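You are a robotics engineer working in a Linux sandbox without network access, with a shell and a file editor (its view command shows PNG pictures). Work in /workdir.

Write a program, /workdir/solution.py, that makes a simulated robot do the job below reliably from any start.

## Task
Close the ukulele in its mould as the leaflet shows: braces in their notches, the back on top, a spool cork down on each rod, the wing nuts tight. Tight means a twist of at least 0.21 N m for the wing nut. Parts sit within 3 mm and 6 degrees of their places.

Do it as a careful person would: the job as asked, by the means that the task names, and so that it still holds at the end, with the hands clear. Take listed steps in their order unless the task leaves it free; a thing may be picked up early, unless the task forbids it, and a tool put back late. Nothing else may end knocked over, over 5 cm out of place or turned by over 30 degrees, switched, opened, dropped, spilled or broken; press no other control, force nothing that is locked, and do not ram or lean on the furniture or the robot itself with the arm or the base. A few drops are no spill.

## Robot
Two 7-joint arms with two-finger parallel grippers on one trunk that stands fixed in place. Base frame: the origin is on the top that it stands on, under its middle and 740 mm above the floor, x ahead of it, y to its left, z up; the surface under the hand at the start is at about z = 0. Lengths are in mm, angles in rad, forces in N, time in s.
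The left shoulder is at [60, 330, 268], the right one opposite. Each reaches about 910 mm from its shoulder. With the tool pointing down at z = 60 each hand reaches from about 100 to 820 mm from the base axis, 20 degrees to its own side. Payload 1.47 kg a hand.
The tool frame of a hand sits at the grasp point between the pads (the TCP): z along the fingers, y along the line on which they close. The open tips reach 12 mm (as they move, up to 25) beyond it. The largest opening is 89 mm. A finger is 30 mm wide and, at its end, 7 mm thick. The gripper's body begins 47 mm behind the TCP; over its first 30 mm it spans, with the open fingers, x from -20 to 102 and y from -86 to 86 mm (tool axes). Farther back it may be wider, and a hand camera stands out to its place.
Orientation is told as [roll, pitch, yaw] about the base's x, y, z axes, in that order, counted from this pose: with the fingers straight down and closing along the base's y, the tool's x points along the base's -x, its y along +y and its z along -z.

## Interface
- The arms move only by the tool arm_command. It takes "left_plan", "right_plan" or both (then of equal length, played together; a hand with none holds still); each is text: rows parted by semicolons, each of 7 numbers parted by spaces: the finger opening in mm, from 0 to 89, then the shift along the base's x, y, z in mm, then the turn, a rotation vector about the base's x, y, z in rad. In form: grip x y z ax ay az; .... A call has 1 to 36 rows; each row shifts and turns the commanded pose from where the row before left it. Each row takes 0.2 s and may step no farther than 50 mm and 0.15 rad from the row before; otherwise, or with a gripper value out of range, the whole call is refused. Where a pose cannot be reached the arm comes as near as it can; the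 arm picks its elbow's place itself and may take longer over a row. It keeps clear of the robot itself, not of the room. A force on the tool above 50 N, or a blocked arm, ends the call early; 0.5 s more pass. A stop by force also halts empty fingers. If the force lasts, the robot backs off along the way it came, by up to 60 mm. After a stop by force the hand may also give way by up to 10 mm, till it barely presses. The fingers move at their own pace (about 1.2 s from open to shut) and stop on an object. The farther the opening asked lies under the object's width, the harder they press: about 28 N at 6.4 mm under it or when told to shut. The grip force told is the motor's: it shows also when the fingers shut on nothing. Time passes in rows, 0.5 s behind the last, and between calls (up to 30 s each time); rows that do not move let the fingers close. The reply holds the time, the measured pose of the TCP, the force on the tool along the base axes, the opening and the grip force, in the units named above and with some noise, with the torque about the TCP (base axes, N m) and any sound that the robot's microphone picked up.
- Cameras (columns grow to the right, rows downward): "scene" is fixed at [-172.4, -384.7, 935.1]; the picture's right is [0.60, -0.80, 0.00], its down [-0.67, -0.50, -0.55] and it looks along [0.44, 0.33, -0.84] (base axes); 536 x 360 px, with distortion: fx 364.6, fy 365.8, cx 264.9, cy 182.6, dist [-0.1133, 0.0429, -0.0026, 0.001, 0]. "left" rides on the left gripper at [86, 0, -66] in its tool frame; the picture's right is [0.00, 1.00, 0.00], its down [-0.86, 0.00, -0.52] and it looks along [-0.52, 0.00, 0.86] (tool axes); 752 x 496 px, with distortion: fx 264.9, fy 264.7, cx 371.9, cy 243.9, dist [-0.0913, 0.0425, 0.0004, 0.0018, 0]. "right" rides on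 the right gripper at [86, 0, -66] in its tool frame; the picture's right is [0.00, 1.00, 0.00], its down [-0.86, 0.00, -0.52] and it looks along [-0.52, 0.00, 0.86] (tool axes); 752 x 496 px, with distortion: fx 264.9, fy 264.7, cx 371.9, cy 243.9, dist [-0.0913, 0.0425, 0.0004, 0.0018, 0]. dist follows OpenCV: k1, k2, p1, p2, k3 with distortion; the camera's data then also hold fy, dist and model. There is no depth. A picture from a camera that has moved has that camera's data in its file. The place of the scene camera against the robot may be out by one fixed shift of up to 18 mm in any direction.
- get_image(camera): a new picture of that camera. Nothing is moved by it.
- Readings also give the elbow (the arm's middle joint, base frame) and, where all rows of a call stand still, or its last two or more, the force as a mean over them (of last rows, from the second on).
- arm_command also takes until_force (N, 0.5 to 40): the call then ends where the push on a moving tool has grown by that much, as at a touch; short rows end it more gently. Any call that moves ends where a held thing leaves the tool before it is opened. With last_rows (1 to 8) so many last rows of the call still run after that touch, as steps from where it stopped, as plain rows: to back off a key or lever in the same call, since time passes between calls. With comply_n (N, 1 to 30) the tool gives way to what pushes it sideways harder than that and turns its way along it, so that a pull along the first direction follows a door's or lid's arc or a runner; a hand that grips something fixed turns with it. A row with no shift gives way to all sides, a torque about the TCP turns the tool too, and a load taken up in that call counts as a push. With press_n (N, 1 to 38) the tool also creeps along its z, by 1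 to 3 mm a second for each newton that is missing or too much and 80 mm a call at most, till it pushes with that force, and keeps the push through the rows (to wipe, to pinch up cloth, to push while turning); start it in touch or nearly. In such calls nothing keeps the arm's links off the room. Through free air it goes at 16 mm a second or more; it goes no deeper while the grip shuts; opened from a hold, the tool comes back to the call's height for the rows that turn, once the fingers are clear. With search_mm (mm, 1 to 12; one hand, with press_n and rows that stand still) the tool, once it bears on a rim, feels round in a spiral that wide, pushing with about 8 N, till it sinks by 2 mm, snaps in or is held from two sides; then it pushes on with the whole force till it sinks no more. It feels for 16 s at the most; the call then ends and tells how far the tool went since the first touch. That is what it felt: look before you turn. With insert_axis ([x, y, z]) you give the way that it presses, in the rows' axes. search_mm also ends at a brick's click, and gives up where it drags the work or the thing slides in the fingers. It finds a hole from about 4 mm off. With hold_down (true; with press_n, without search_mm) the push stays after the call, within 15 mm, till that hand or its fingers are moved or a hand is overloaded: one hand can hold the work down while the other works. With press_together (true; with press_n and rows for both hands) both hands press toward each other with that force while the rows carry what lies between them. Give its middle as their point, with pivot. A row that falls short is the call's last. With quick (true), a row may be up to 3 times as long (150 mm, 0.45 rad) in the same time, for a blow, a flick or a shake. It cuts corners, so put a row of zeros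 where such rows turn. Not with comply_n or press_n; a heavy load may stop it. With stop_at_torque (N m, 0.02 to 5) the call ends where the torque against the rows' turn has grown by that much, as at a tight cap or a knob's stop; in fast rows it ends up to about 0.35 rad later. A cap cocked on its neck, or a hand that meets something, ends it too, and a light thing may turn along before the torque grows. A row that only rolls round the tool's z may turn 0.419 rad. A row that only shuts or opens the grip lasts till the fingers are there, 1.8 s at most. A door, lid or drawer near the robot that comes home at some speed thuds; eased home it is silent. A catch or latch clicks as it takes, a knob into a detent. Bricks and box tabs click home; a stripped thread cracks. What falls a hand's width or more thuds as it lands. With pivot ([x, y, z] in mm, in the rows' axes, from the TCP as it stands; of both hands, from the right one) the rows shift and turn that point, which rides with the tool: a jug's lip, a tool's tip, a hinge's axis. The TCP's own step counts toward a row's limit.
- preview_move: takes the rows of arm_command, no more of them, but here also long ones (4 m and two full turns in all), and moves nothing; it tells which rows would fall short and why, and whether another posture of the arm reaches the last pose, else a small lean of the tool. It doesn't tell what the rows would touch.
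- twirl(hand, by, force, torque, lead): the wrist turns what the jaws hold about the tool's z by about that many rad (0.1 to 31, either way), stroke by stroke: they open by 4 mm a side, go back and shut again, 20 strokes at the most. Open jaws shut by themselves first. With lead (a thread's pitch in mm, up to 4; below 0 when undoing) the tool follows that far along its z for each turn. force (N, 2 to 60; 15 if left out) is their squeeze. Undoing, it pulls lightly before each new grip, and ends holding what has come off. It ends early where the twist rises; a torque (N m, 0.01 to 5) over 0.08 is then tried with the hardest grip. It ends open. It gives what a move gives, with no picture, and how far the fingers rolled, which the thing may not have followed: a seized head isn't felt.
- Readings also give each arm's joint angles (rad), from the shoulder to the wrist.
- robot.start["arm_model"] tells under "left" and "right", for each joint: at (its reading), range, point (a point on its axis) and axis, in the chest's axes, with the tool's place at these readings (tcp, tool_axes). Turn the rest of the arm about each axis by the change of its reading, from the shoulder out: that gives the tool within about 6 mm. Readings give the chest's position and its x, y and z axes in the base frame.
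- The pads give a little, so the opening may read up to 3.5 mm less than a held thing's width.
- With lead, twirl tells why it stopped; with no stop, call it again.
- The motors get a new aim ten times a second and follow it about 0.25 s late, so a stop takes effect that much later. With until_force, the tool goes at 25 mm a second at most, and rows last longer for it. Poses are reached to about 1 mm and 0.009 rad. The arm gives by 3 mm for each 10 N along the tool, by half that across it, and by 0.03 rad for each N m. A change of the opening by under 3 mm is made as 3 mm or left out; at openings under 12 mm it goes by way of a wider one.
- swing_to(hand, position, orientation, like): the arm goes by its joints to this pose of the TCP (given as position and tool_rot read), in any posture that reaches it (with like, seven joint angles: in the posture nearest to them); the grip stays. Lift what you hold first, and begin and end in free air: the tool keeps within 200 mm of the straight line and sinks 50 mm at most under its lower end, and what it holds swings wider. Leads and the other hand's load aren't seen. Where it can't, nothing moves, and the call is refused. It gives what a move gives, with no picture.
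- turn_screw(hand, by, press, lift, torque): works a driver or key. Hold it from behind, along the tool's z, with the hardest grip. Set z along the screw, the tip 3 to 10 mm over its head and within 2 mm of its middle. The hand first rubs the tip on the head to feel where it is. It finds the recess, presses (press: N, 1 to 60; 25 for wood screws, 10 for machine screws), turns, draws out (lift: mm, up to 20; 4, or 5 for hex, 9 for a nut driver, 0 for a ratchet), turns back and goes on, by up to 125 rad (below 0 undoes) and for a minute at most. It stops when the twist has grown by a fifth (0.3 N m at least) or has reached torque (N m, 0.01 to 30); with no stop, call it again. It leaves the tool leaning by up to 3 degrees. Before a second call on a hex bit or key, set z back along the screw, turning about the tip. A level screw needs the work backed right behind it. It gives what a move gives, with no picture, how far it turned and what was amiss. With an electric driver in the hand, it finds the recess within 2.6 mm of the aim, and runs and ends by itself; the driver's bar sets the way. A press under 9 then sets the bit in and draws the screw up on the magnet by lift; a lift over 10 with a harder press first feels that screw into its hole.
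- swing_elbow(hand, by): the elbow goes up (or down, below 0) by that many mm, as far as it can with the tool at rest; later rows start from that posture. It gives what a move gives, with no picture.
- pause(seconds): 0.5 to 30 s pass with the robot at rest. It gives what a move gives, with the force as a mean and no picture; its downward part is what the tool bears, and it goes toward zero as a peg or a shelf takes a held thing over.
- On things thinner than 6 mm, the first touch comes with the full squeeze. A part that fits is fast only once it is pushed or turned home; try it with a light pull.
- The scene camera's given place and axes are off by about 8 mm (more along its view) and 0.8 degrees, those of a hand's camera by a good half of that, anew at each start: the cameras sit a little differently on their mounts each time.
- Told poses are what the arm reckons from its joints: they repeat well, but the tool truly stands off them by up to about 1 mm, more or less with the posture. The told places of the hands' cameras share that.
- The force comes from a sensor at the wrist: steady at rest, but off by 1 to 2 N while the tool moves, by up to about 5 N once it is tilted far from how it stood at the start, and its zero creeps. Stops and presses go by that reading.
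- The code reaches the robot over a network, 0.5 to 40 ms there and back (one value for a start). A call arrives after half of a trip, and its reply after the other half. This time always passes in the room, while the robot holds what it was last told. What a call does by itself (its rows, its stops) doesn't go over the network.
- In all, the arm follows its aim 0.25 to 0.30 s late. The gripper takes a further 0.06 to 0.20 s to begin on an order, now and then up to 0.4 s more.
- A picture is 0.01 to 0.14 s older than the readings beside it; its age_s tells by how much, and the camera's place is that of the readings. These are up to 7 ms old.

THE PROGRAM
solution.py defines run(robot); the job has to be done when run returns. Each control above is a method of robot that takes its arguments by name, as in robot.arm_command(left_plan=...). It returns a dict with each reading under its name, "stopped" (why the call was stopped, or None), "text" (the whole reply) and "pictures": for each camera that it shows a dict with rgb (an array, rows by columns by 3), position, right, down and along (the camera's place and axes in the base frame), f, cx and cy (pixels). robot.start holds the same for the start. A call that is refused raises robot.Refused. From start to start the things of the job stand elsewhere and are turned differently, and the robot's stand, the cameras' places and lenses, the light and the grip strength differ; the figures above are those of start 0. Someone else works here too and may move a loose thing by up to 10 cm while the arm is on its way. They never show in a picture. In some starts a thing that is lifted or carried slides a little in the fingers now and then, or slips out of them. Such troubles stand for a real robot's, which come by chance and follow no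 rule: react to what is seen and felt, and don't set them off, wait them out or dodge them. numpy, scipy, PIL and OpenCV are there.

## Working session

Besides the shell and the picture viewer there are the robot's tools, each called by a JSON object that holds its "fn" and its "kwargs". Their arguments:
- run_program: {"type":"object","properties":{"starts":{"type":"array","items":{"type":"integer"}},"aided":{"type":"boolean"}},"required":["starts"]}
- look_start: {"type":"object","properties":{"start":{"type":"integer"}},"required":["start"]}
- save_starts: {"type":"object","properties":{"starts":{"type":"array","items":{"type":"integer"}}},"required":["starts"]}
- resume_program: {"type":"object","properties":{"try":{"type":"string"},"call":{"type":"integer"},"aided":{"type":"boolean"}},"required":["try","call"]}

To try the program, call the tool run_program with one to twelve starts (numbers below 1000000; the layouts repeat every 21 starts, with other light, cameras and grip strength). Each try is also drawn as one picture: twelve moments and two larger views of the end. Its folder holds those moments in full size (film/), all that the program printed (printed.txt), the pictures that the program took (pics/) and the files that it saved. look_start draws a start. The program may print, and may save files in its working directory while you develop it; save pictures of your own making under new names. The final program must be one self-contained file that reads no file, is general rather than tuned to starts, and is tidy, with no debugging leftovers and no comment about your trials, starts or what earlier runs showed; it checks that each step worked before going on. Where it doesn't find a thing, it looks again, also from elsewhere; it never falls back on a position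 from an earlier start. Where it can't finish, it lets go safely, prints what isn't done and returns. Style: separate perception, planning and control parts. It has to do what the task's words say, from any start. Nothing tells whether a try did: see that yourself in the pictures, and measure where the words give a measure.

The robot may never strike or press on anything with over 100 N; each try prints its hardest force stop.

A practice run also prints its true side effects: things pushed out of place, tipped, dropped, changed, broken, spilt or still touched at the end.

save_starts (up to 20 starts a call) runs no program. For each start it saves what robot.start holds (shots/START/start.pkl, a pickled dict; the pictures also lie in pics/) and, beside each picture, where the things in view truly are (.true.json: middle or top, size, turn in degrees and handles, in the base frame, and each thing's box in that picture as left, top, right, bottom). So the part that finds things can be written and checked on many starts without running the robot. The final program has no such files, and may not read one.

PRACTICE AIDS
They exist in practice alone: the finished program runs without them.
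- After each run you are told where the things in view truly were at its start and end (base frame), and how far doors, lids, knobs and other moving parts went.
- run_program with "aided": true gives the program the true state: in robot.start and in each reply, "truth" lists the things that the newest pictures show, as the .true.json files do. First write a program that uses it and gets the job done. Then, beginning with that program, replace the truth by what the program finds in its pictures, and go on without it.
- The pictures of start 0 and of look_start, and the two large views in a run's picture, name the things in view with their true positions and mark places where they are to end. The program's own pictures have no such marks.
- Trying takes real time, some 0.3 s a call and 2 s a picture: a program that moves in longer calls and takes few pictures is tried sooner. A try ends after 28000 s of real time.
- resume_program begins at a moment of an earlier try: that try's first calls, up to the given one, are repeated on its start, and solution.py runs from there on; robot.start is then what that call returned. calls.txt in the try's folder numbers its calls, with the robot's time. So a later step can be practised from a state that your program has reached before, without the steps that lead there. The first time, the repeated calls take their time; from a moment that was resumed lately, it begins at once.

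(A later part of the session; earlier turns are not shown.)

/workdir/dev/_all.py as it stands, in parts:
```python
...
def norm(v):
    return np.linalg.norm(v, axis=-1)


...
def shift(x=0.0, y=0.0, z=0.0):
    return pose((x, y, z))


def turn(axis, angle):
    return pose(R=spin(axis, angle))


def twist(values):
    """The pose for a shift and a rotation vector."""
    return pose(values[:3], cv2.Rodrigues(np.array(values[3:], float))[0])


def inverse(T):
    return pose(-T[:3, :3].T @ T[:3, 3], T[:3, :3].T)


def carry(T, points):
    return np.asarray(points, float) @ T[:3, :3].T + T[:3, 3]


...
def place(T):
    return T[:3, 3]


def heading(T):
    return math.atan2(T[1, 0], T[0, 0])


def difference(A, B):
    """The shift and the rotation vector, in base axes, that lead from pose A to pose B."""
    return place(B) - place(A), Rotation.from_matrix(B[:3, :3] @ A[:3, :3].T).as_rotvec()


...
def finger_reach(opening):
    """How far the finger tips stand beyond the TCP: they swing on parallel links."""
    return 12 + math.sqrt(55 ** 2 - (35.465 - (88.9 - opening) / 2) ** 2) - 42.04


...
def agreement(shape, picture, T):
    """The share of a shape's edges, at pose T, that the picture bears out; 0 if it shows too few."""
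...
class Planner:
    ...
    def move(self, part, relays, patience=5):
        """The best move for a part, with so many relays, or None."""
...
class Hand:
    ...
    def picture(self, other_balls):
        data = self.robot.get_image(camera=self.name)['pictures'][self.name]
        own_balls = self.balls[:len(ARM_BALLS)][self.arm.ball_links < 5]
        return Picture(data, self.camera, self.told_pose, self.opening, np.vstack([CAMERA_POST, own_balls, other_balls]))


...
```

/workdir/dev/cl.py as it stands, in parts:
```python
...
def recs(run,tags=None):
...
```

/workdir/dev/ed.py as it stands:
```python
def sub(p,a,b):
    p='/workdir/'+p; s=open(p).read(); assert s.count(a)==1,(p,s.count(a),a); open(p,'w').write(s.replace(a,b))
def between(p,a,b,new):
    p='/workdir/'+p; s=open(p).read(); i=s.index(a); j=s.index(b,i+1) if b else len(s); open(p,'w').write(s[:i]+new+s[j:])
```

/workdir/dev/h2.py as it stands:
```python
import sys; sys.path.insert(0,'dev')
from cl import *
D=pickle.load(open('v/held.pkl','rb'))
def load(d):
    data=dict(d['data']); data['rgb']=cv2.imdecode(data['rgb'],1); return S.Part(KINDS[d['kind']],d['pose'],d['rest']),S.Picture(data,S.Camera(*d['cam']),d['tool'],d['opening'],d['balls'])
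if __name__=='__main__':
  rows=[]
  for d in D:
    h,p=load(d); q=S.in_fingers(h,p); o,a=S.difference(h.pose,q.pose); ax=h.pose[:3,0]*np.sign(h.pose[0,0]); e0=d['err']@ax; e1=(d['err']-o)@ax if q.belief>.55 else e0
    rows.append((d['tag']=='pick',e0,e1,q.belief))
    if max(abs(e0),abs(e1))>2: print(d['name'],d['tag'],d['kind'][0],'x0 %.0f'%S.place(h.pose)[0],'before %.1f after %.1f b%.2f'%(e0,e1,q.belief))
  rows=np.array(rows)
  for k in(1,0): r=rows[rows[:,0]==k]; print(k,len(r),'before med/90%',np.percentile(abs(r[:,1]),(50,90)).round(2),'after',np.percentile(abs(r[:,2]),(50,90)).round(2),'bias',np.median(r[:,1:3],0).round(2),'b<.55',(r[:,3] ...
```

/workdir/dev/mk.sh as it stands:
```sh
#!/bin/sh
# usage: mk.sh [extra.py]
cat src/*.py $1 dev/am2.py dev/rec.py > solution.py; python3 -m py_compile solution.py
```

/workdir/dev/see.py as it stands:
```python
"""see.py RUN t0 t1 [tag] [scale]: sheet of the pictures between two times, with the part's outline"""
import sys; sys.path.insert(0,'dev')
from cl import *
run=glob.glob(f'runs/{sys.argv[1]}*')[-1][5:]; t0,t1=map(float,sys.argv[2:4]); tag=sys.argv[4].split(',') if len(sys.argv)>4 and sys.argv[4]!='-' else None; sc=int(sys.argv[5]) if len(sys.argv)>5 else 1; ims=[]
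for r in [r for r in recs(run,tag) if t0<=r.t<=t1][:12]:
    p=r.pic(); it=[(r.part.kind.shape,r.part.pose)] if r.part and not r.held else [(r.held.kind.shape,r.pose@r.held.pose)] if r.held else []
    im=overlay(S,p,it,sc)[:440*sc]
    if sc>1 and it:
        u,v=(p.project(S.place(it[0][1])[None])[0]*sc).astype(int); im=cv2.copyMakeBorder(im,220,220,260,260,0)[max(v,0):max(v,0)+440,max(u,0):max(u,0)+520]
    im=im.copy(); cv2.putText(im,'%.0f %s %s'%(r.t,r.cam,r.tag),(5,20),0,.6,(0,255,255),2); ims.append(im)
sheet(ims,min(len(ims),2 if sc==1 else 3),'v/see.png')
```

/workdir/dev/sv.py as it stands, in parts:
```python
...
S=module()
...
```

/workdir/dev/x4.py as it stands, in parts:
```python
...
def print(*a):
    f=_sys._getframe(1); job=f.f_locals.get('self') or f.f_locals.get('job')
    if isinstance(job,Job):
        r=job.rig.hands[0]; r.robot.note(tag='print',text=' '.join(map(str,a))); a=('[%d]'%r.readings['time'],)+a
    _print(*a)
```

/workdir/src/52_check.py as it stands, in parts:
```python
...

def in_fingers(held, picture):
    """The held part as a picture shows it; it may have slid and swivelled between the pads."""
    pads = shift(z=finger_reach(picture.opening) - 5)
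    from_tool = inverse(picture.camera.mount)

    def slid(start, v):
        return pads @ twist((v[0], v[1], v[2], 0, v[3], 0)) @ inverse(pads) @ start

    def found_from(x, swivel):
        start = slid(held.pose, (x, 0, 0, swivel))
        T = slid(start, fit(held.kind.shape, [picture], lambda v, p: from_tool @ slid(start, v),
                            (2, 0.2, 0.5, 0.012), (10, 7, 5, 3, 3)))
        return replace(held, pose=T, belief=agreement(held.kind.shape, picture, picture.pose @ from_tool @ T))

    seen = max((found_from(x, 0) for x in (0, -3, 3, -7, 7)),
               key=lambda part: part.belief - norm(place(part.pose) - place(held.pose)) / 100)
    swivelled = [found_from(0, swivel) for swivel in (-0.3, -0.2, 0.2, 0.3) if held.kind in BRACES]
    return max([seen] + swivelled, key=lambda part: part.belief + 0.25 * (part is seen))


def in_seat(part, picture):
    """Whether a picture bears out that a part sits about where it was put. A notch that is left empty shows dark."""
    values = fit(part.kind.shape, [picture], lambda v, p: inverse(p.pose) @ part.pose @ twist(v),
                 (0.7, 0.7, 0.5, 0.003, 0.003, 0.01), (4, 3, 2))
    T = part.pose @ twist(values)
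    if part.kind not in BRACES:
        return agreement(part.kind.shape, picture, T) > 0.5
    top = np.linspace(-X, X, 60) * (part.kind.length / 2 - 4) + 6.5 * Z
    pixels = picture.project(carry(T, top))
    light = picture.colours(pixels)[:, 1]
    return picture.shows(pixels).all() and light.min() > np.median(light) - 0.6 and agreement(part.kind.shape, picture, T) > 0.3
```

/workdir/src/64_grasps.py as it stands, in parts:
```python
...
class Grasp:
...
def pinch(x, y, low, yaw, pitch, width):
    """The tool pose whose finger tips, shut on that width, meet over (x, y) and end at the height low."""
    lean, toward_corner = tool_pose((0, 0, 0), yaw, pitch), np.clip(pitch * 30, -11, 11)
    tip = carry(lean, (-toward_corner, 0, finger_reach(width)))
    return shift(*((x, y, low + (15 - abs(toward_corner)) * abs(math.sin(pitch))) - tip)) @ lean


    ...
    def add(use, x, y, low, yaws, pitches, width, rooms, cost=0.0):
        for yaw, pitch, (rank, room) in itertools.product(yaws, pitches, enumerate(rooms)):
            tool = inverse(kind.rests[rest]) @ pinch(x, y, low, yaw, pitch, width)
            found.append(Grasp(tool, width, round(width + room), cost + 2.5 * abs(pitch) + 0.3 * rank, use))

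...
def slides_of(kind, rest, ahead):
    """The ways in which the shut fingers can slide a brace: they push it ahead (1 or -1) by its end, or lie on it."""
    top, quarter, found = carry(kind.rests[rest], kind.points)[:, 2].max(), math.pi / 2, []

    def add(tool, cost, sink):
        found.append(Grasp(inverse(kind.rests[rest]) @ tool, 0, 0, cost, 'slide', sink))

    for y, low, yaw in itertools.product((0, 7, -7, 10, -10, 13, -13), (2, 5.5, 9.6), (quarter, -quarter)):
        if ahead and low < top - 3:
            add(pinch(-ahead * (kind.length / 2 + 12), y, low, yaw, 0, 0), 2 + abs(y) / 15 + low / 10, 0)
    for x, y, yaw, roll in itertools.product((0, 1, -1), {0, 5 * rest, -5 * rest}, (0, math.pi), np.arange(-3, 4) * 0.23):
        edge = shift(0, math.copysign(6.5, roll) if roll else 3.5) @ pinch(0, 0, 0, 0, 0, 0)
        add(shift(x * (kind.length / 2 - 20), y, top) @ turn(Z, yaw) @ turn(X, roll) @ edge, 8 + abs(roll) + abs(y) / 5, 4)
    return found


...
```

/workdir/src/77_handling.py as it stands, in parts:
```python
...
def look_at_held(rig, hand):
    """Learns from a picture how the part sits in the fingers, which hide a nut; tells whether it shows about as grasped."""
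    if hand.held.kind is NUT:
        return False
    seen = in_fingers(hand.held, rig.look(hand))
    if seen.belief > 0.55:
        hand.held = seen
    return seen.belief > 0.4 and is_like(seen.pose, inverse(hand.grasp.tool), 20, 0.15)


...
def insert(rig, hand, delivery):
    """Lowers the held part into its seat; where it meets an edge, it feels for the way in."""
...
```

```bash
cd /workdir; export OMP_NUM_THREADS=1 OPENBLAS_NUM_THREADS=1
python3 - <<'E'
import sys; sys.path.insert(0,'dev')
from ed import *
between('src/52_check.py','def in_fingers(held, picture):','def in_seat','''def in_fingers(held, picture):
    """The held part as a picture shows it. It may have slid or swivelled between the pads, but seldom by much."""
    pads = shift(z=finger_reach(picture.opening) - 5)
    from_tool = inverse(picture.camera.mount)

    def slid(start, v):
        return pads @ twist((v[0], v[1], v[2], 0, v[3], 0)) @ inverse(pads) @ start

    def found_from(x, swivel):
        start = slid(held.pose, (x, 0, 0, swivel))
        T = slid(start, fit(held.kind.shape, [picture], lambda v, p: from_tool @ slid(start, v),
                            (2, 0.2, 0.5, 0.012), (10, 7, 5, 3, 3)))
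        doubt = 0.25 if swivel else norm(place(T) - place(held.pose)) / (30 if held.kind in BRACES else 100)
        return replace(held, pose=T, belief=agreement(held.kind.shape, picture, picture.pose @ from_tool @ T) - doubt)

    starts = [(x, 0) for x in (0, -3, 3, -7, 7)] + [(0, swivel) for swivel in (-0.3, -0.2, 0.2, 0.3) if held.kind in BRACES]
    return max(itertools.starmap(found_from, starts), key=lambda part: part.belief)


''')
sub('src/77_handling.py',"return seen.belief > 0.4 and","return seen.belief > 0.3 and")
E
sh dev/mk.sh dev/x4.py; python3 dev/h2.py; python3 - <<'E'
import sys; sys.path.insert(0,'dev')
from h2 import *
for d in D:
    if d['tag']=='pick':
        h,p=load(d); q=S.in_fingers(h,p); o,a=S.difference(h.pose,q.pose)
        if q.belief<.55 or abs(a[1])>.05: print(d['name'],d['kind'][0],'b%.2f a%.2f x%.1f'%(q.belief,a[1],o[0]),end='; ')
E
python3 dev/lg.py 030_start123 240 470 | cut -c1-140 | grep -v "swi \|look" | sed 's/ the force on.*/ STOP/' | grep "snap\|until=[38]\|!!"; python3 dev/lg.py 030_start120 1190 1450 | grep "snap\|!!"
```

```text
028104 207 pick s x0 -4 before 3.7 after 3.7 b0.00
029110 238 pick m x0 -11 before -2.9 after -0.1 b0.61
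029114 220 pick l x0 -8 before 2.1 after 3.6 b0.58
030120 208 come_over_seat s x0 -10 before 5.6 after 5.6 b0.30
030120 249 pick l x0 -62 before 2.2 after 3.0 b0.89
030121 256 come_over_seat s x0 -22 before 7.0 after 7.0 b0.24
030125 217 come_over_seat s x0 -11 before 6.0 after 6.0 b0.18
030126 223 pick m x0 8 before 0.6 after 2.1 b0.87
1 93 before med/90% [0.52 1.58] after [0.54 1.46] bias [0.07 0.48] b<.55 7
0 81 before med/90% [0.55 1.71] after [0.55 1.71] bias [0.44 0.39] b<.55 74
028104 207 s b0.00 a0.00 x0.0; 028104 238 s b0.48 a-0.02 x-0.5; 029114 220 l b0.58 a0.29 x-1.2; 029116 190 l b0.52 a0.01 x-0.5; 030118 198 m b0.51 a-0.00 x-1.4; 030120 204 s b0.43 a-0.02 x-1.0; 030121 250 s b0.55 a-0.00 x-1.0; 030125 210 s b0.43 a-0.01 x-0.1; 249.4 r arm 18 g0 d[  0.   0. -43.] a0.00 until=3.5 -> [359.2 115.5  85.7] y-3.14 o7.1 F[ 0.3 -0.1  0.6] Tz-0.02  STOP
252 snap4 long brace0 [236  61] r c12.5 slide
276 snap5 long brace0 [237  61] r c12.5 slide
294.1 r arm 19 g0 d[  0.1 200.    0. ] a0.00 until=8 -> [224.5 -15.   36. ] y3.08 o0.0 F[ 0.4  0.3 -0.3] Tz0.00  STOP
297   !! Trying again: the long brace does not slide on
298 snap6 long brace0 [236  71] l c11.2 slide
313 snap7 long brace0 [236  67] r c12.9 slide
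334.8 r arm 18 g0 d[  -8.2 -129.7    0. ] a0.00 until=8 -> [219.   24.3  38.5] y-0.05 o0.0 F[ 0.4  0.1 -0.2] Tz0.00 
338 snap8 long brace0 [228 -63] l c3.6 seat
348 snap9 long brace0 [237  67] l c12.6 slide
361.3 l arm 18 g0 d[  0.1 130.    0. ] a0.00 until=8 -> [225.8  16.5  36.7] y3.08 o0.0 F[-0.5 -0.1  2.1] Tz-0.01  STOP
363   !! Trying again: the long brace does not slide on
366 snap10 long brace0 [238 102] r c9.8 slide
392 snap11 long brace0 [237  98] r c10.6 slide
407 snap12 long brace0 [238  98] r c10.6 slide
418.5 r arm 18 g0 d[  0.1 130.    0. ] a0.00 until=8 -> [226.1  25.9  37.6] y3.08 o0.0 F[-0.4  0.7  3.1] Tz-0.01  STOP
421   !! Trying again: the long brace does not slide on
423 snap13 long brace0 [238 111] r c10.0 slide
447 snap14 long brace0 [236 101] l c10.4 slide
457 snap15 long brace0 [237 101] l c10.3 slide
469.8 l arm 18 g0 d[  1.7 130.    0. ] a0.00 until=8 -> [225.4 144.5  30.4] y3.12 o0.0 F[-0.5 -0.1 -0.3] Tz0.00 
1281   !! Trying again: no wing nut that can be taken is to be seen
1360   !! Trying again: no wing nut that can be taken is to be seen
1360 snap27 wing nut1 [ 617 -260] r c20.9 carry
1397 snap28 wing nut2 [ 395 -250] l c8.6 stand
1414 snap29 wing nut3 [ 393 -252] r c6.4 stand
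1446 snap30 wing nut0 [ 478 -360] r c1.3 seat
```

```bash
cd /workdir; export OMP_NUM_THREADS=1 OPENBLAS_NUM_THREADS=1; python3 dev/lg.py 030_start123 276 470 | cut -c1-150 | grep -v "swi \|look\|preview" | sed 's/ the force on.*/ STOP/' | head -48; python3 dev/see.py 030_start123 276 425 come_down 1
```

```text
276 snap5 long brace0 [237  61] r c12.5 slide
281.3 r arm 1 g0 d[0. 0. 0.] a0.00  -> [ 320.4 -329.5  398. ] y3.14 o0.0 F[ 0.5  0.3 -0.2] Tz-0.01 
289.9 r arm 2 g0 d[  0.4   0.4 -47.2] a-0.00  -> [225.  -25.4  77.4] y3.08 o0.0 F[ 0.3  0.2 -0.1] Tz0.00 
292.6 r arm 9 g0 d[  0.   0. -42.] a0.00 until=4 -> [224.7 -25.4  35.1] y3.08 o0.0 F[ 0.3  0.3 -0.3] Tz0.00 
294.1 r arm 19 g0 d[  0.1 200.    0. ] a0.00 until=8 -> [224.5 -15.   36. ] y3.08 o0.0 F[ 0.4  0.3 -0.3] Tz0.00  STOP
294.9 r arm 1 g0 d[-0. -2.  0.] a0.00  -> [225.2 -17.1  35. ] y3.08 o0.0 F[ 0.4  0.3 -0.2] Tz-0.01 
297.0 r arm 4 g0 d[ 0.  0. 90.] a0.00  -> [224.4 -16.5 124.7] y3.08 o0.0 F[ 0.4  0.3 -0.4] Tz-0.01 
297   !! Trying again: the long brace does not slide on
298.4 r arm 1 g42 d[0. 0. 0.] a0.00  -> [224.4 -16.5 124.6] y3.08 o42.3 F[ 0.3  0.3 -0.4] Tz-0.01 
298 snap6 long brace0 [236  71] l c11.2 slide
300.3 l arm 1 g0 d[0. 0. 0.] a0.00  -> [440.2 329.9 398.6] y-3.14 o0.0 F[-0.5 -0.3 -0.2] Tz-0.01 
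309.3 l arm 2 g0 d[ -0.    0.  -48.1] a-0.00  -> [224.5 -14.2  75.8] y3.08 o0.0 F[-1.   0.4 -0.2] Tz0.00 
311.1 l arm 1 g42 d[0. 0. 0.] a0.00  -> [223.6 -14.3  76.1] y3.08 o42.1 F[-0.9  0.   0. ] Tz0.00 
312.8 l arm 4 g42 d[-0.3  0.7 30.4] a-0.00 until=15 -> [223.4 -14.  106. ] y3.08 o42.1 F[-0.7  0.  -0.2] Tz0.00 
313 snap7 long brace0 [236  67] r c12.9 slide
316.8 r arm 1 g0 d[0. 0. 0.] a0.00  -> [ 440.  -330.   397.6] y-3.14 o0.0 F[ 0.2  0.4 -0.4] Tz-0.01 
326.7 r arm 2 g0 d[  0.4   0.4 -47.2] a-0.00  -> [229.  155.2  77.5] y-0.07 o0.0 F[ 0.4  0.3 -0.2] Tz-0.01 
329.0 r arm 8 g0 d[ -1.1  -1.5 -38.1] a0.01 until=4 -> [227.8 153.4  38.8] y-0.05 o0.0 F[0.4 0.3 0. ] Tz0.00 
334.8 r arm 18 g0 d[  -8.2 -129.7    0. ] a0.00 until=8 -> [219.   24.3  38.5] y-0.05 o0.0 F[ 0.4  0.1 -0.2] Tz0.00 
335.6 r arm 1 g0 d[0.1 2.  0. ] a0.00  -> [219.   26.4  38.4] y-0.05 o0.0 F[ 0.4  0.2 -0.1] Tz-0.01 
337.1 r arm 4 g0 d[ 0.  0. 90.] a0.00  -> [219.1  26.5 129.2] y-0.05 o0.0 F[ 0.3  0.1 -0.2] Tz-0.01 
338.4 r arm 1 g42 d[0. 0. 0.] a0.00  -> [219.2  26.6 129. ] y-0.05 o42.1 F[ 0.3  0.2 -0.2] Tz-0.01 
338 snap8 long brace0 [228 -63] l c3.6 seat
340.0 l arm 1 g16 d[0. 0. 0.] a0.00  -> [389.2 140.  397.8] y2.62 o16.1 F[-0.3  0.1 -0.5] Tz0.00 
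346.6 l arm 3 g16 d[ -0.    0.  -88.1] a-0.00  -> [227.7 -74.8  71.6] y1.52 o16.1 F[-0.5 -0.1 -0.2] Tz-0.02 
348.5 l arm 4 g16 d[ 0.7 -0.4 30.2] a0.00 until=15 -> [228.2 -74.9 101.6] y1.52 o16.1 F[-0.6 -0.1 -0.3] Tz-0.02 
348 snap9 long brace0 [237  67] l c12.6 slide
352.1 l arm 1 g0 d[0. 0. 0.] a0.00  -> [228.2 -74.8 101.3] y1.52 o0.0 F[-0.6 -0.1 -0.2] Tz-0.01 
356.1 l arm 2 g0 d[ -0.    0.  -48.1] a-0.00  -> [224.2 -18.9  75.5] y3.08 o0.0 F[-1.   0.   0.1] Tz0.00 
358.7 l arm 9 g0 d[ -0.   -0.5 -41.1] a0.01 until=4 -> [224.4 -19.7  34.8] y3.08 o0.0 F[-1.   0.1 -0.1] Tz-0.01 
361.3 l arm 18 g0 d[  0.1 130.    0. ] a0.00 until=8 -> [225.8  16.5  36.7] y3.08 o0.0 F[-0.5 -0.1  2.1] Tz-0.01  STOP
362.1 l arm 1 g0 d[-0. -2.  0.] a0.00  -> [225.7  13.8  35.8] y3.08 o0.0 F[ 0.  -1.1  2.6] Tz-0.01 
363.4 l arm 4 g0 d[ 0.  0. 90.] a0.00  -> [224.4  14.1 125.4] y3.08 o0.0 F[-0.6  0.   0. ] Tz0.00 
363   !! Trying again: the long brace does not slide on
364.8 l arm 1 g42 d[0. 0. 0.] a0.00  -> [224.6  14.3 124.6] y3.08 o41.6 F[-0.7  0.2 -0.2] Tz-0.01 
365.9 l arm 2 g42 d[ 0.1 -0.3 15. ] a0.00 until=15 -> [224.4  13.2 139.5] y3.08 o41.6 F[-0.3  0.3 -0.3] Tz-0.01 
366 snap10 long brace0 [238 102] r c9.8 slide
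368.1 r arm 1 g0 d[0. 0. 0.] a0.00  -> [ 439.9 -330.1  397.9] y3.14 o0.0 F[ 0.3  0.3 -0.2] Tz-0.01 
374.8 r arm 2 g0 d[  0.4   0.4 -47.2] a-0.00  -> [220.3  17.   77. ] y-0.06 o0.0 F[ 0.3  0.1 -0.1] Tz-0.01 
376.6 r arm 1 g42 d[0. 0. 0.] a0.00  -> [220.2  16.8  77. ] y-0.06 o42.3 F[ 0.3  0.1 -0.3] Tz-0.01 
378.3 r arm 4 g42 d[-0.1 -0.3 30.4] a0.00 until=15 -> [220.6  16.7 107.1] y-0.06 o42.3 F[ 0.3  0.1 -0.3] Tz-0.02 
392 snap11 long brace0 [237  98] r c10.6 slide
394.7 r arm 1 g0 d[0. 0. 0.] a0.00  -> [ 439.7 -329.9  398.3] y3.14 o0.0 F[ 0.3  0.1 -0.3] Tz-0.01 
403.2 r arm 2 g0 d[  0.4   0.4 -47.2] a-0.00  -> [220.3  13.5  77.1] y-0.05 o0.0 F[ 0.5  0.4 -0.3] Tz-0.01 
405.0 r arm 1 g42 d[0. 0. 0.] a0.00  -> [220.9  12.7  77. ] y-0.05 o42.3 F[ 0.3  0.2 -0.5] Tz-0.02 
406.7 r arm 4 g42 d[ 0.4 -0.3 30.4] a0.00 until=15 -> [220.5  13.1 107.3] y-0.05 o42.3 F[ 0.3  0.3 -0.5] Tz-0.01 
407 snap12 long brace0 [238  98] r c10.6 slide
409.3 r arm 1 g0 d[0. 0. 0.] a0.00  -> [220.5  13.  106.9] y-0.05 o0.0 F[ 0.3  0.2 -0.5] Tz-0.01 
```

View /workdir/v/see.png

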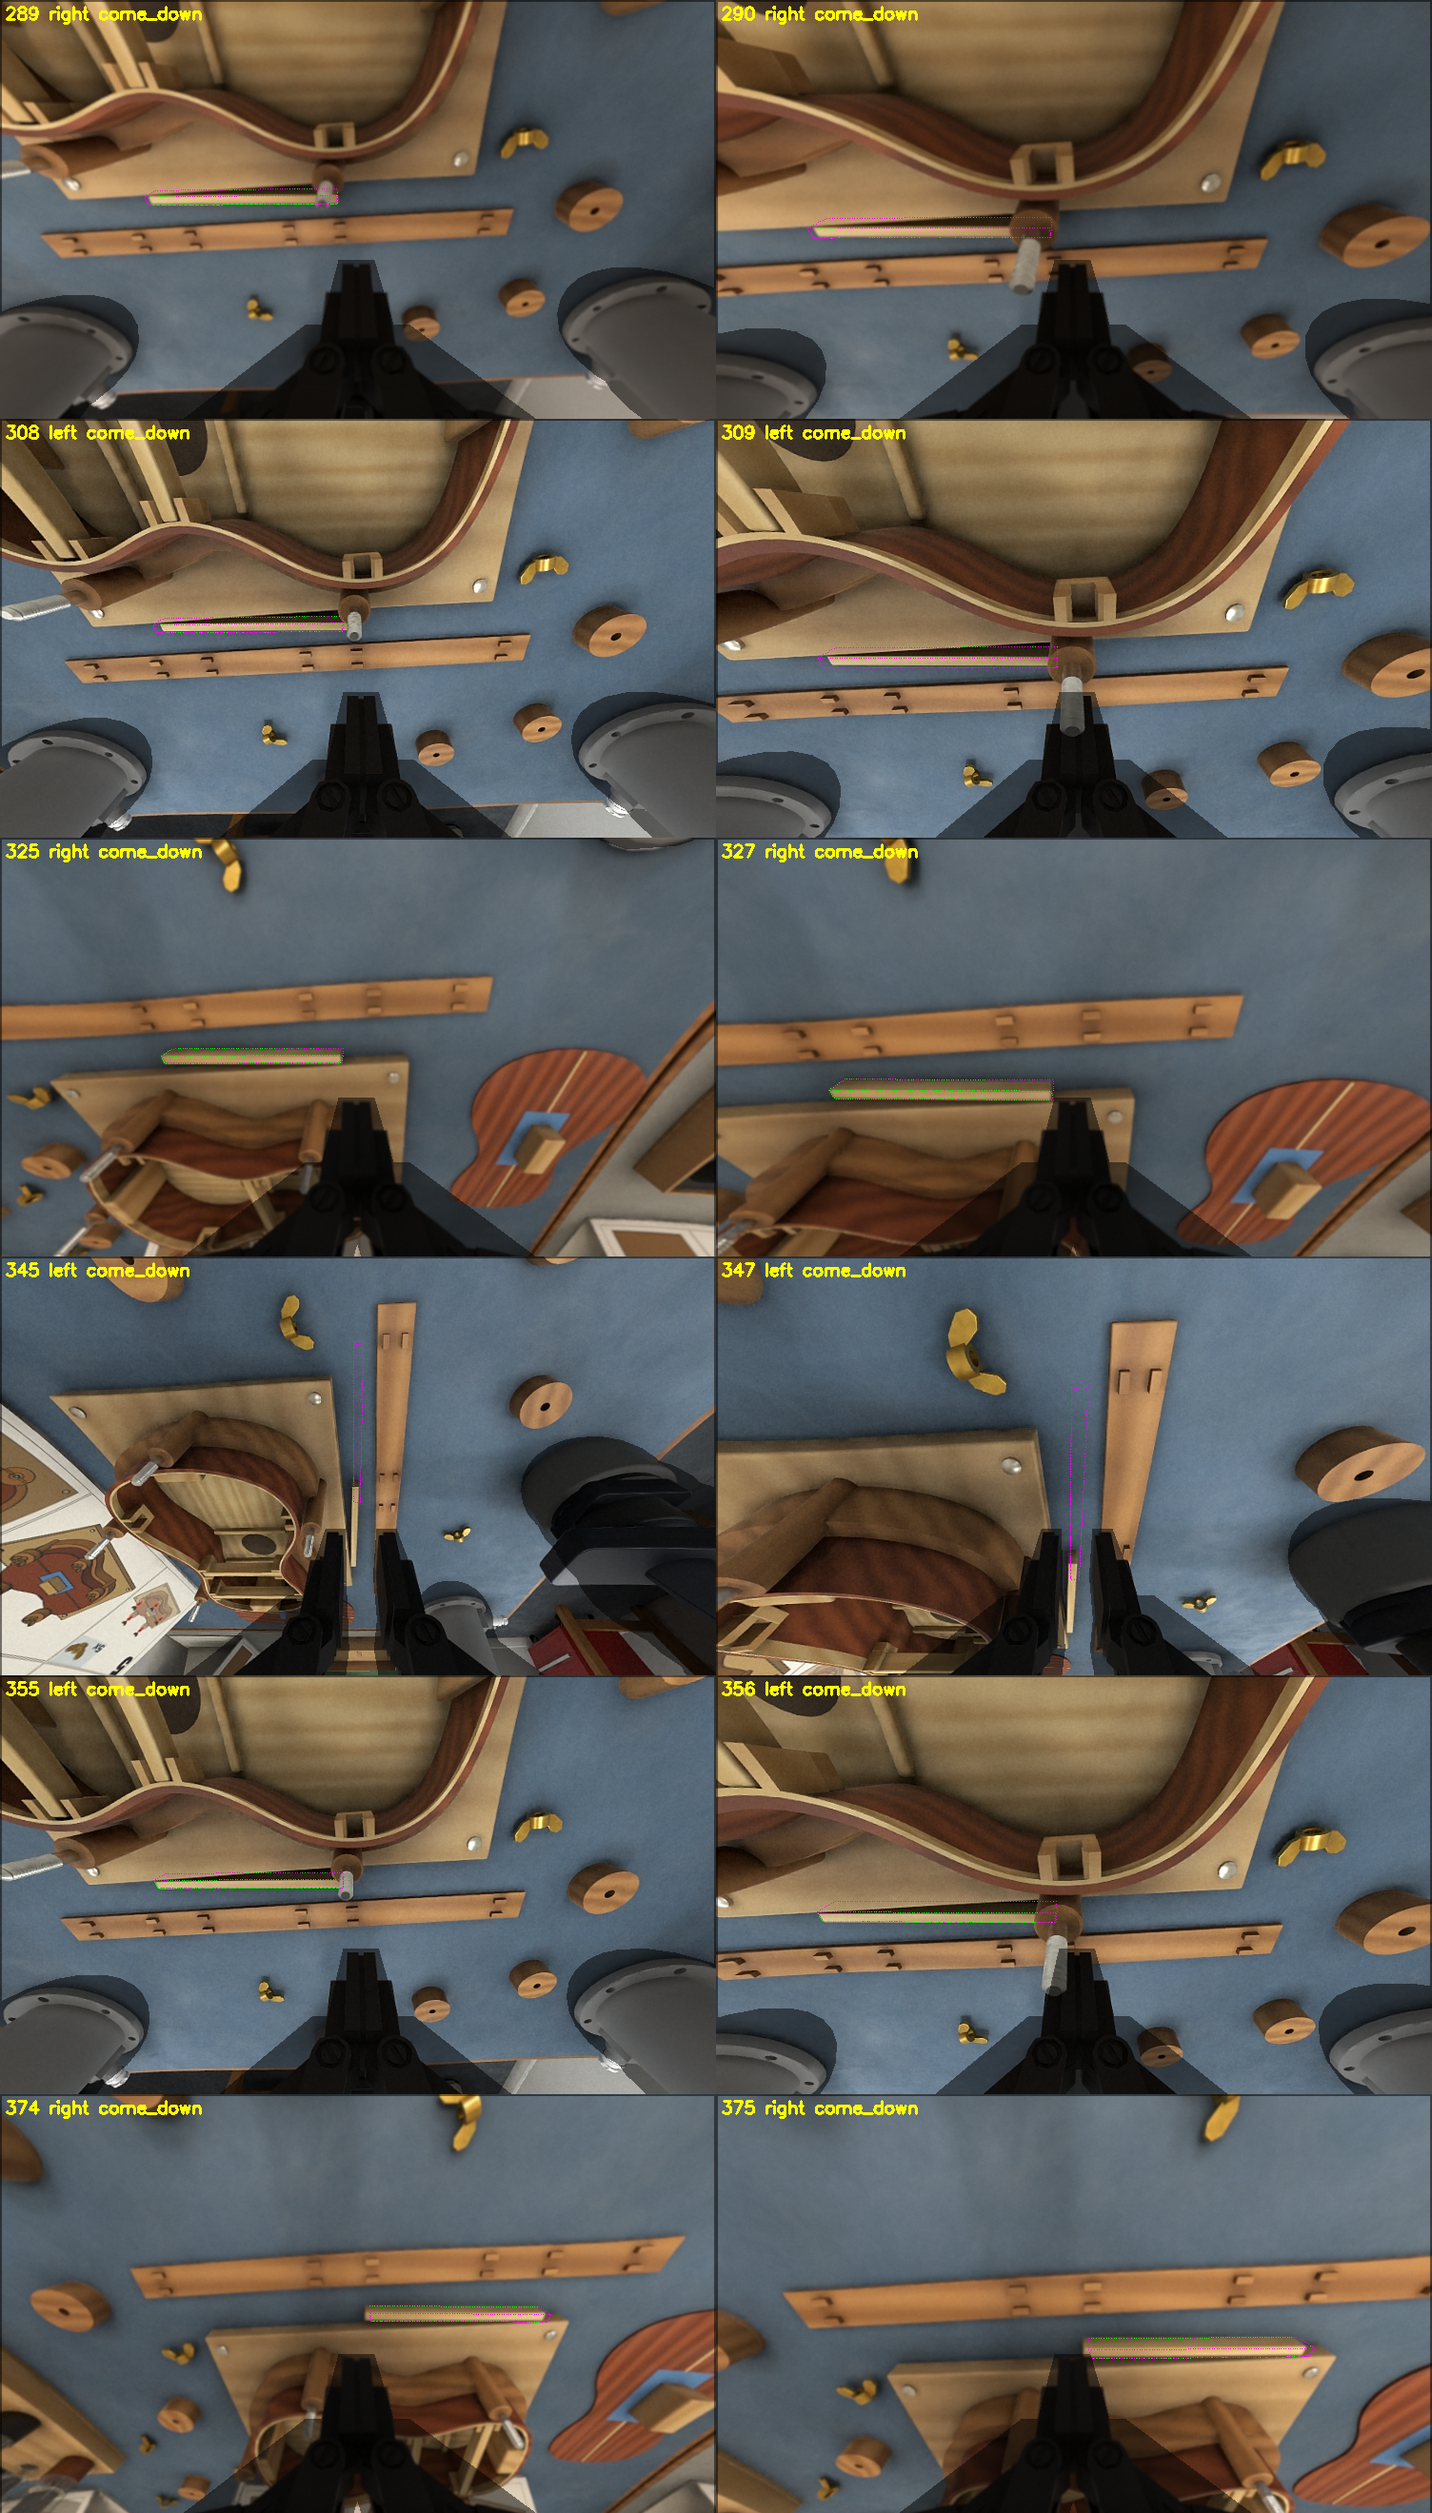

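```bash
cd /workdir; export OMP_NUM_THREADS=1 OPENBLAS_NUM_THREADS=1; python3 - <<'E'
import sys; sys.path.insert(0,'dev')
from cl import *
seen=set()
for r in recs('030_start123',['come_down']):
    if 250<r.t<500 and id(r.move) not in seen:
        seen.add(id(r.move)); t=[(x['name'][:7],x['centre'],x['yaw'],x['tilt']) for x in r.truth if x['name'] in('long brace','brace rest')]
        rest=[p for p in r.snap['parts'] if p[0]=='brace rest'][0]
        print('%.0f'%r.t,r.move['what'],'grasp',S.place(S.BRACES[0].rests[0]@r.move['grasp']).round(1),'tipz %.1f'%S.carry(r.move['reach'],(0,0,S.finger_reach(0)))[2],t,S.place(rest[1])[:2].round(),'%.1f'%np.degrees(S.heading(rest[1])))
E
```

```text
256 long brace0 [236  61] r c12.5 slide grasp [-86.5   7.   33.8] tipz 9.6 [('long br', [237.0, 60.0, 7.0], -4.0, 0), ('brace r', [198.0, 47.0, 4.0], -90.0, 0)] [198.  47.] 90.0
289 long brace0 [237  61] r c12.5 slide grasp [-86.5   7.   33.8] tipz 9.6 [('long br', [237.0, 60.0, 7.0], -4.0, 0), ('brace r', [198.0, 47.0, 4.0], -90.0, 0)] [198.  47.] 90.0
308 long brace0 [236  71] l c11.2 slide grasp [-86.5   7.   33.8] tipz 9.6 [('long br', [237.0, 67.0, 7.0], -4.0, 0), ('brace r', [198.0, 47.0, 4.0], -90.0, 0)] [198.  47.] 90.0
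325 long brace0 [236  67] r c12.9 slide grasp [86.5 13.  33.8] tipz 9.6 [('long br', [237.0, 67.0, 7.0], -4.0, 0), ('brace r', [198.0, 47.0, 4.0], -90.0, 0)] [198.  47.] 90.0
345 long brace0 [228 -63] l c3.6 seat grasp [-11.2   0.   29.7] tipz 5.7 [('long br', [237.0, 67.0, 7.0], -4.0, 0), ('brace r', [198.0, 47.0, 4.0], -90.0, 0)] [198.  47.] 90.0
355 long brace0 [237  67] l c12.6 slide grasp [-86.5   7.   33.8] tipz 9.6 [('long br', [237.0, 67.0, 7.0], -4.0, 0), ('brace r', [198.0, 47.0, 4.0], -90.0, 0)] [198.  47.] 90.0
374 long brace0 [238 102] r c9.8 slide grasp [-86.5  13.   33.8] tipz 9.6 [('long br', [238.0, 98.0, 7.0], -3.0, 0), ('brace r', [198.0, 47.0, 4.0], -90.0, 0)] [198.  47.] 90.0
402 long brace0 [237  98] r c10.6 slide grasp [-86.5  13.   33.8] tipz 9.6 [('long br', [238.0, 98.0, 7.0], -3.0, 0), ('brace r', [198.0, 47.0, 4.0], -90.0, 0)] [198.  47.] 90.0
414 long brace0 [238  98] r c10.6 slide grasp [-86.5   7.   33.8] tipz 9.6 [('long br', [238.0, 98.0, 7.0], -3.0, 0), ('brace r', [198.0, 47.0, 4.0], -90.0, 0)] [198.  47.] 90.0
430 long brace0 [238 111] r c10.0 slide grasp [-86.5  13.   33.8] tipz 9.6 [('long br', [237.0, 101.0, 7.0], -1.0, 0), ('brace r', [198.0, 47.0, 4.0], -90.0, 0)] [198.  47.] 90.0
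451 long brace0 [236 101] l c10.4 slide grasp [-86.5   7.   33.8] tipz 9.6 [('long br', [237.0, 101.0, 7.0], -1.0, 0), ('brace r', [198.0, 47.0, 4.0], -90.0, 0)] [198.  47.] 90.0
460 long brace0 [237 101] l c10.3 slide grasp [-86.5  10.   33.8] tipz 9.6 [('long br', [237.0, 101.0, 7.0], -1.0, 0), ('brace r', [198.0, 47.0, 4.0], -90.0, 0)] [198.  47.] 90.0
481 long brace0 [237 231] r c1.4 seat grasp [ 0.8 -0.  29.7] tipz 4.2 [('long br', [239.0, 225.0, 7.0], -1.0, 0), ('brace r', [198.0, 47.0, 4.0], -90.0, 0)] [198.  47.] 90.0
486 long brace0 [239 225] r c1.2 seat grasp [ 0.8 -0.  29.7] tipz 5.2 [('long br', [239.0, 225.0, 7.0], -1.0, 0), ('brace r', [198.0, 47.0, 4.0], -90.0, 0)] [198.  47.] 90.0
```

```bash
cd /workdir; export OMP_NUM_THREADS=1 OPENBLAS_NUM_THREADS=1; cp src/64_grasps.py v/g.bak
python3 - <<'E'
import sys; sys.path.insert(0,'dev')
from ed import *
sub('src/64_grasps.py','''2 + abs(y) / 15 + low / 10, 0)
''','''2 + abs(y) / 15 + low / 4, 0)
    for y, yaw, roll in itertools.product((0, 3, -3), (0, math.pi), np.arange(-3, 4) * 0.23) if ahead else ():
        behind = shift(-ahead * (kind.length / 2 + 20), y, 2 + 7 * abs(math.sin(roll)))
        add(behind @ turn(Z, yaw) @ turn(X, roll) @ pinch(0, 0, 0, 0, 0, 0), 2.3 + abs(y) / 10 + abs(roll), 0)
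''')
E
sh dev/mk.sh dev/x4.py; python3 dev/lg.py 030_start127 | grep "snap.*long"; python3 dev/p5.py 030_start123 5 & python3 dev/p5.py 030_start123 9; wait; ls runs | grep "028\|029" | tr '\n' ' '; for r in 028_start85 028_start102; do python3 dev/lg.py $r | grep "snap.*long"; done
```

```text
292 snap6 long brace0 [241  24] r c10.6 slide
308 snap7 long brace0 [240  24] r c10.7 slide
330 snap8 long brace0 [241 223] r c1.8 seat
338 snap9 long brace0 [242 218] r c1.8 seat
[('long brace', array([236.6,  60.5,   7. ]), 0, np.float64(86.3)), ('brace rest', array([198. ,  47.4,   0. ]), 0, np.float64(90.0))]
long brace [237.  61.] r0 R cost 9.1 (1.2,1.2) pitch 0 op 0 hov 90/90 q5 -0.7/-0.7 -> SLIDE sink0 [-94.5  10.8  20.3] [237. 261.] 1
[('long brace', array([237.2,  66.7,   6.2]), 0, np.float64(86.2)), ('brace rest', array([198. ,  47.4,   0. ]), 0, np.float64(90.0))]
long brace [237.  67.] r0 R cost 9.0 (1.2,1.2) pitch 0 op 0 hov 90/90 q5 -0.7/-0.7 -> SLIDE sink0 [-94.5  10.8  20.3] [237. 267.] 1
028_start102 028_start103 028_start104 028_start85 028_start90 028_start92 028_start96 028_start98 029_start105 029_start107 029_start108 029_start109 029_start110 029_start112 029_start114 029_start115 029_start116 208 snap3 long brace0 [241  24] r c10.8 slide
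226 snap4 long brace0 [240  24] r c10.8 slide
244 snap5 long brace0 [241  48] l c11.4 slide
265 snap6 long brace0 [238  42] l c12.6 slide
285 snap7 long brace0 [239  42] l c11.5 slide
310 snap8 long brace0 [239 242] r c2.7 seat
320 snap9 long brace0 [237 236] r c2.7 seat
266 snap5 long brace0 [236  60] r c12.3 slide
280 snap6 long brace0 [237  60] r c11.2 slide
299 snap7 long brace0 [236 259] r c1.4 seat
311 snap8 long brace0 [242 253] r c1.3 seat
```

```bash
cd /workdir && ls && wc -l src/*.py
```

```text
__pycache__
bak
dev
dump.py
pics
runs
shots
solution.py
src
start0
v
   132 src/10_head.py
   130 src/20_robot.py
   154 src/30_things.py
    17 src/35_grid.py
   202 src/40_picture.py
   233 src/50_find.py
    59 src/52_check.py
   111 src/55_bench.py
   137 src/60_space.py
    45 src/62_views.py
   150 src/64_grasps.py
   308 src/66_moves.py
   156 src/70_hand.py
   263 src/75_rig.py
   302 src/77_handling.py
   139 src/80_job.py
  2538 total
```

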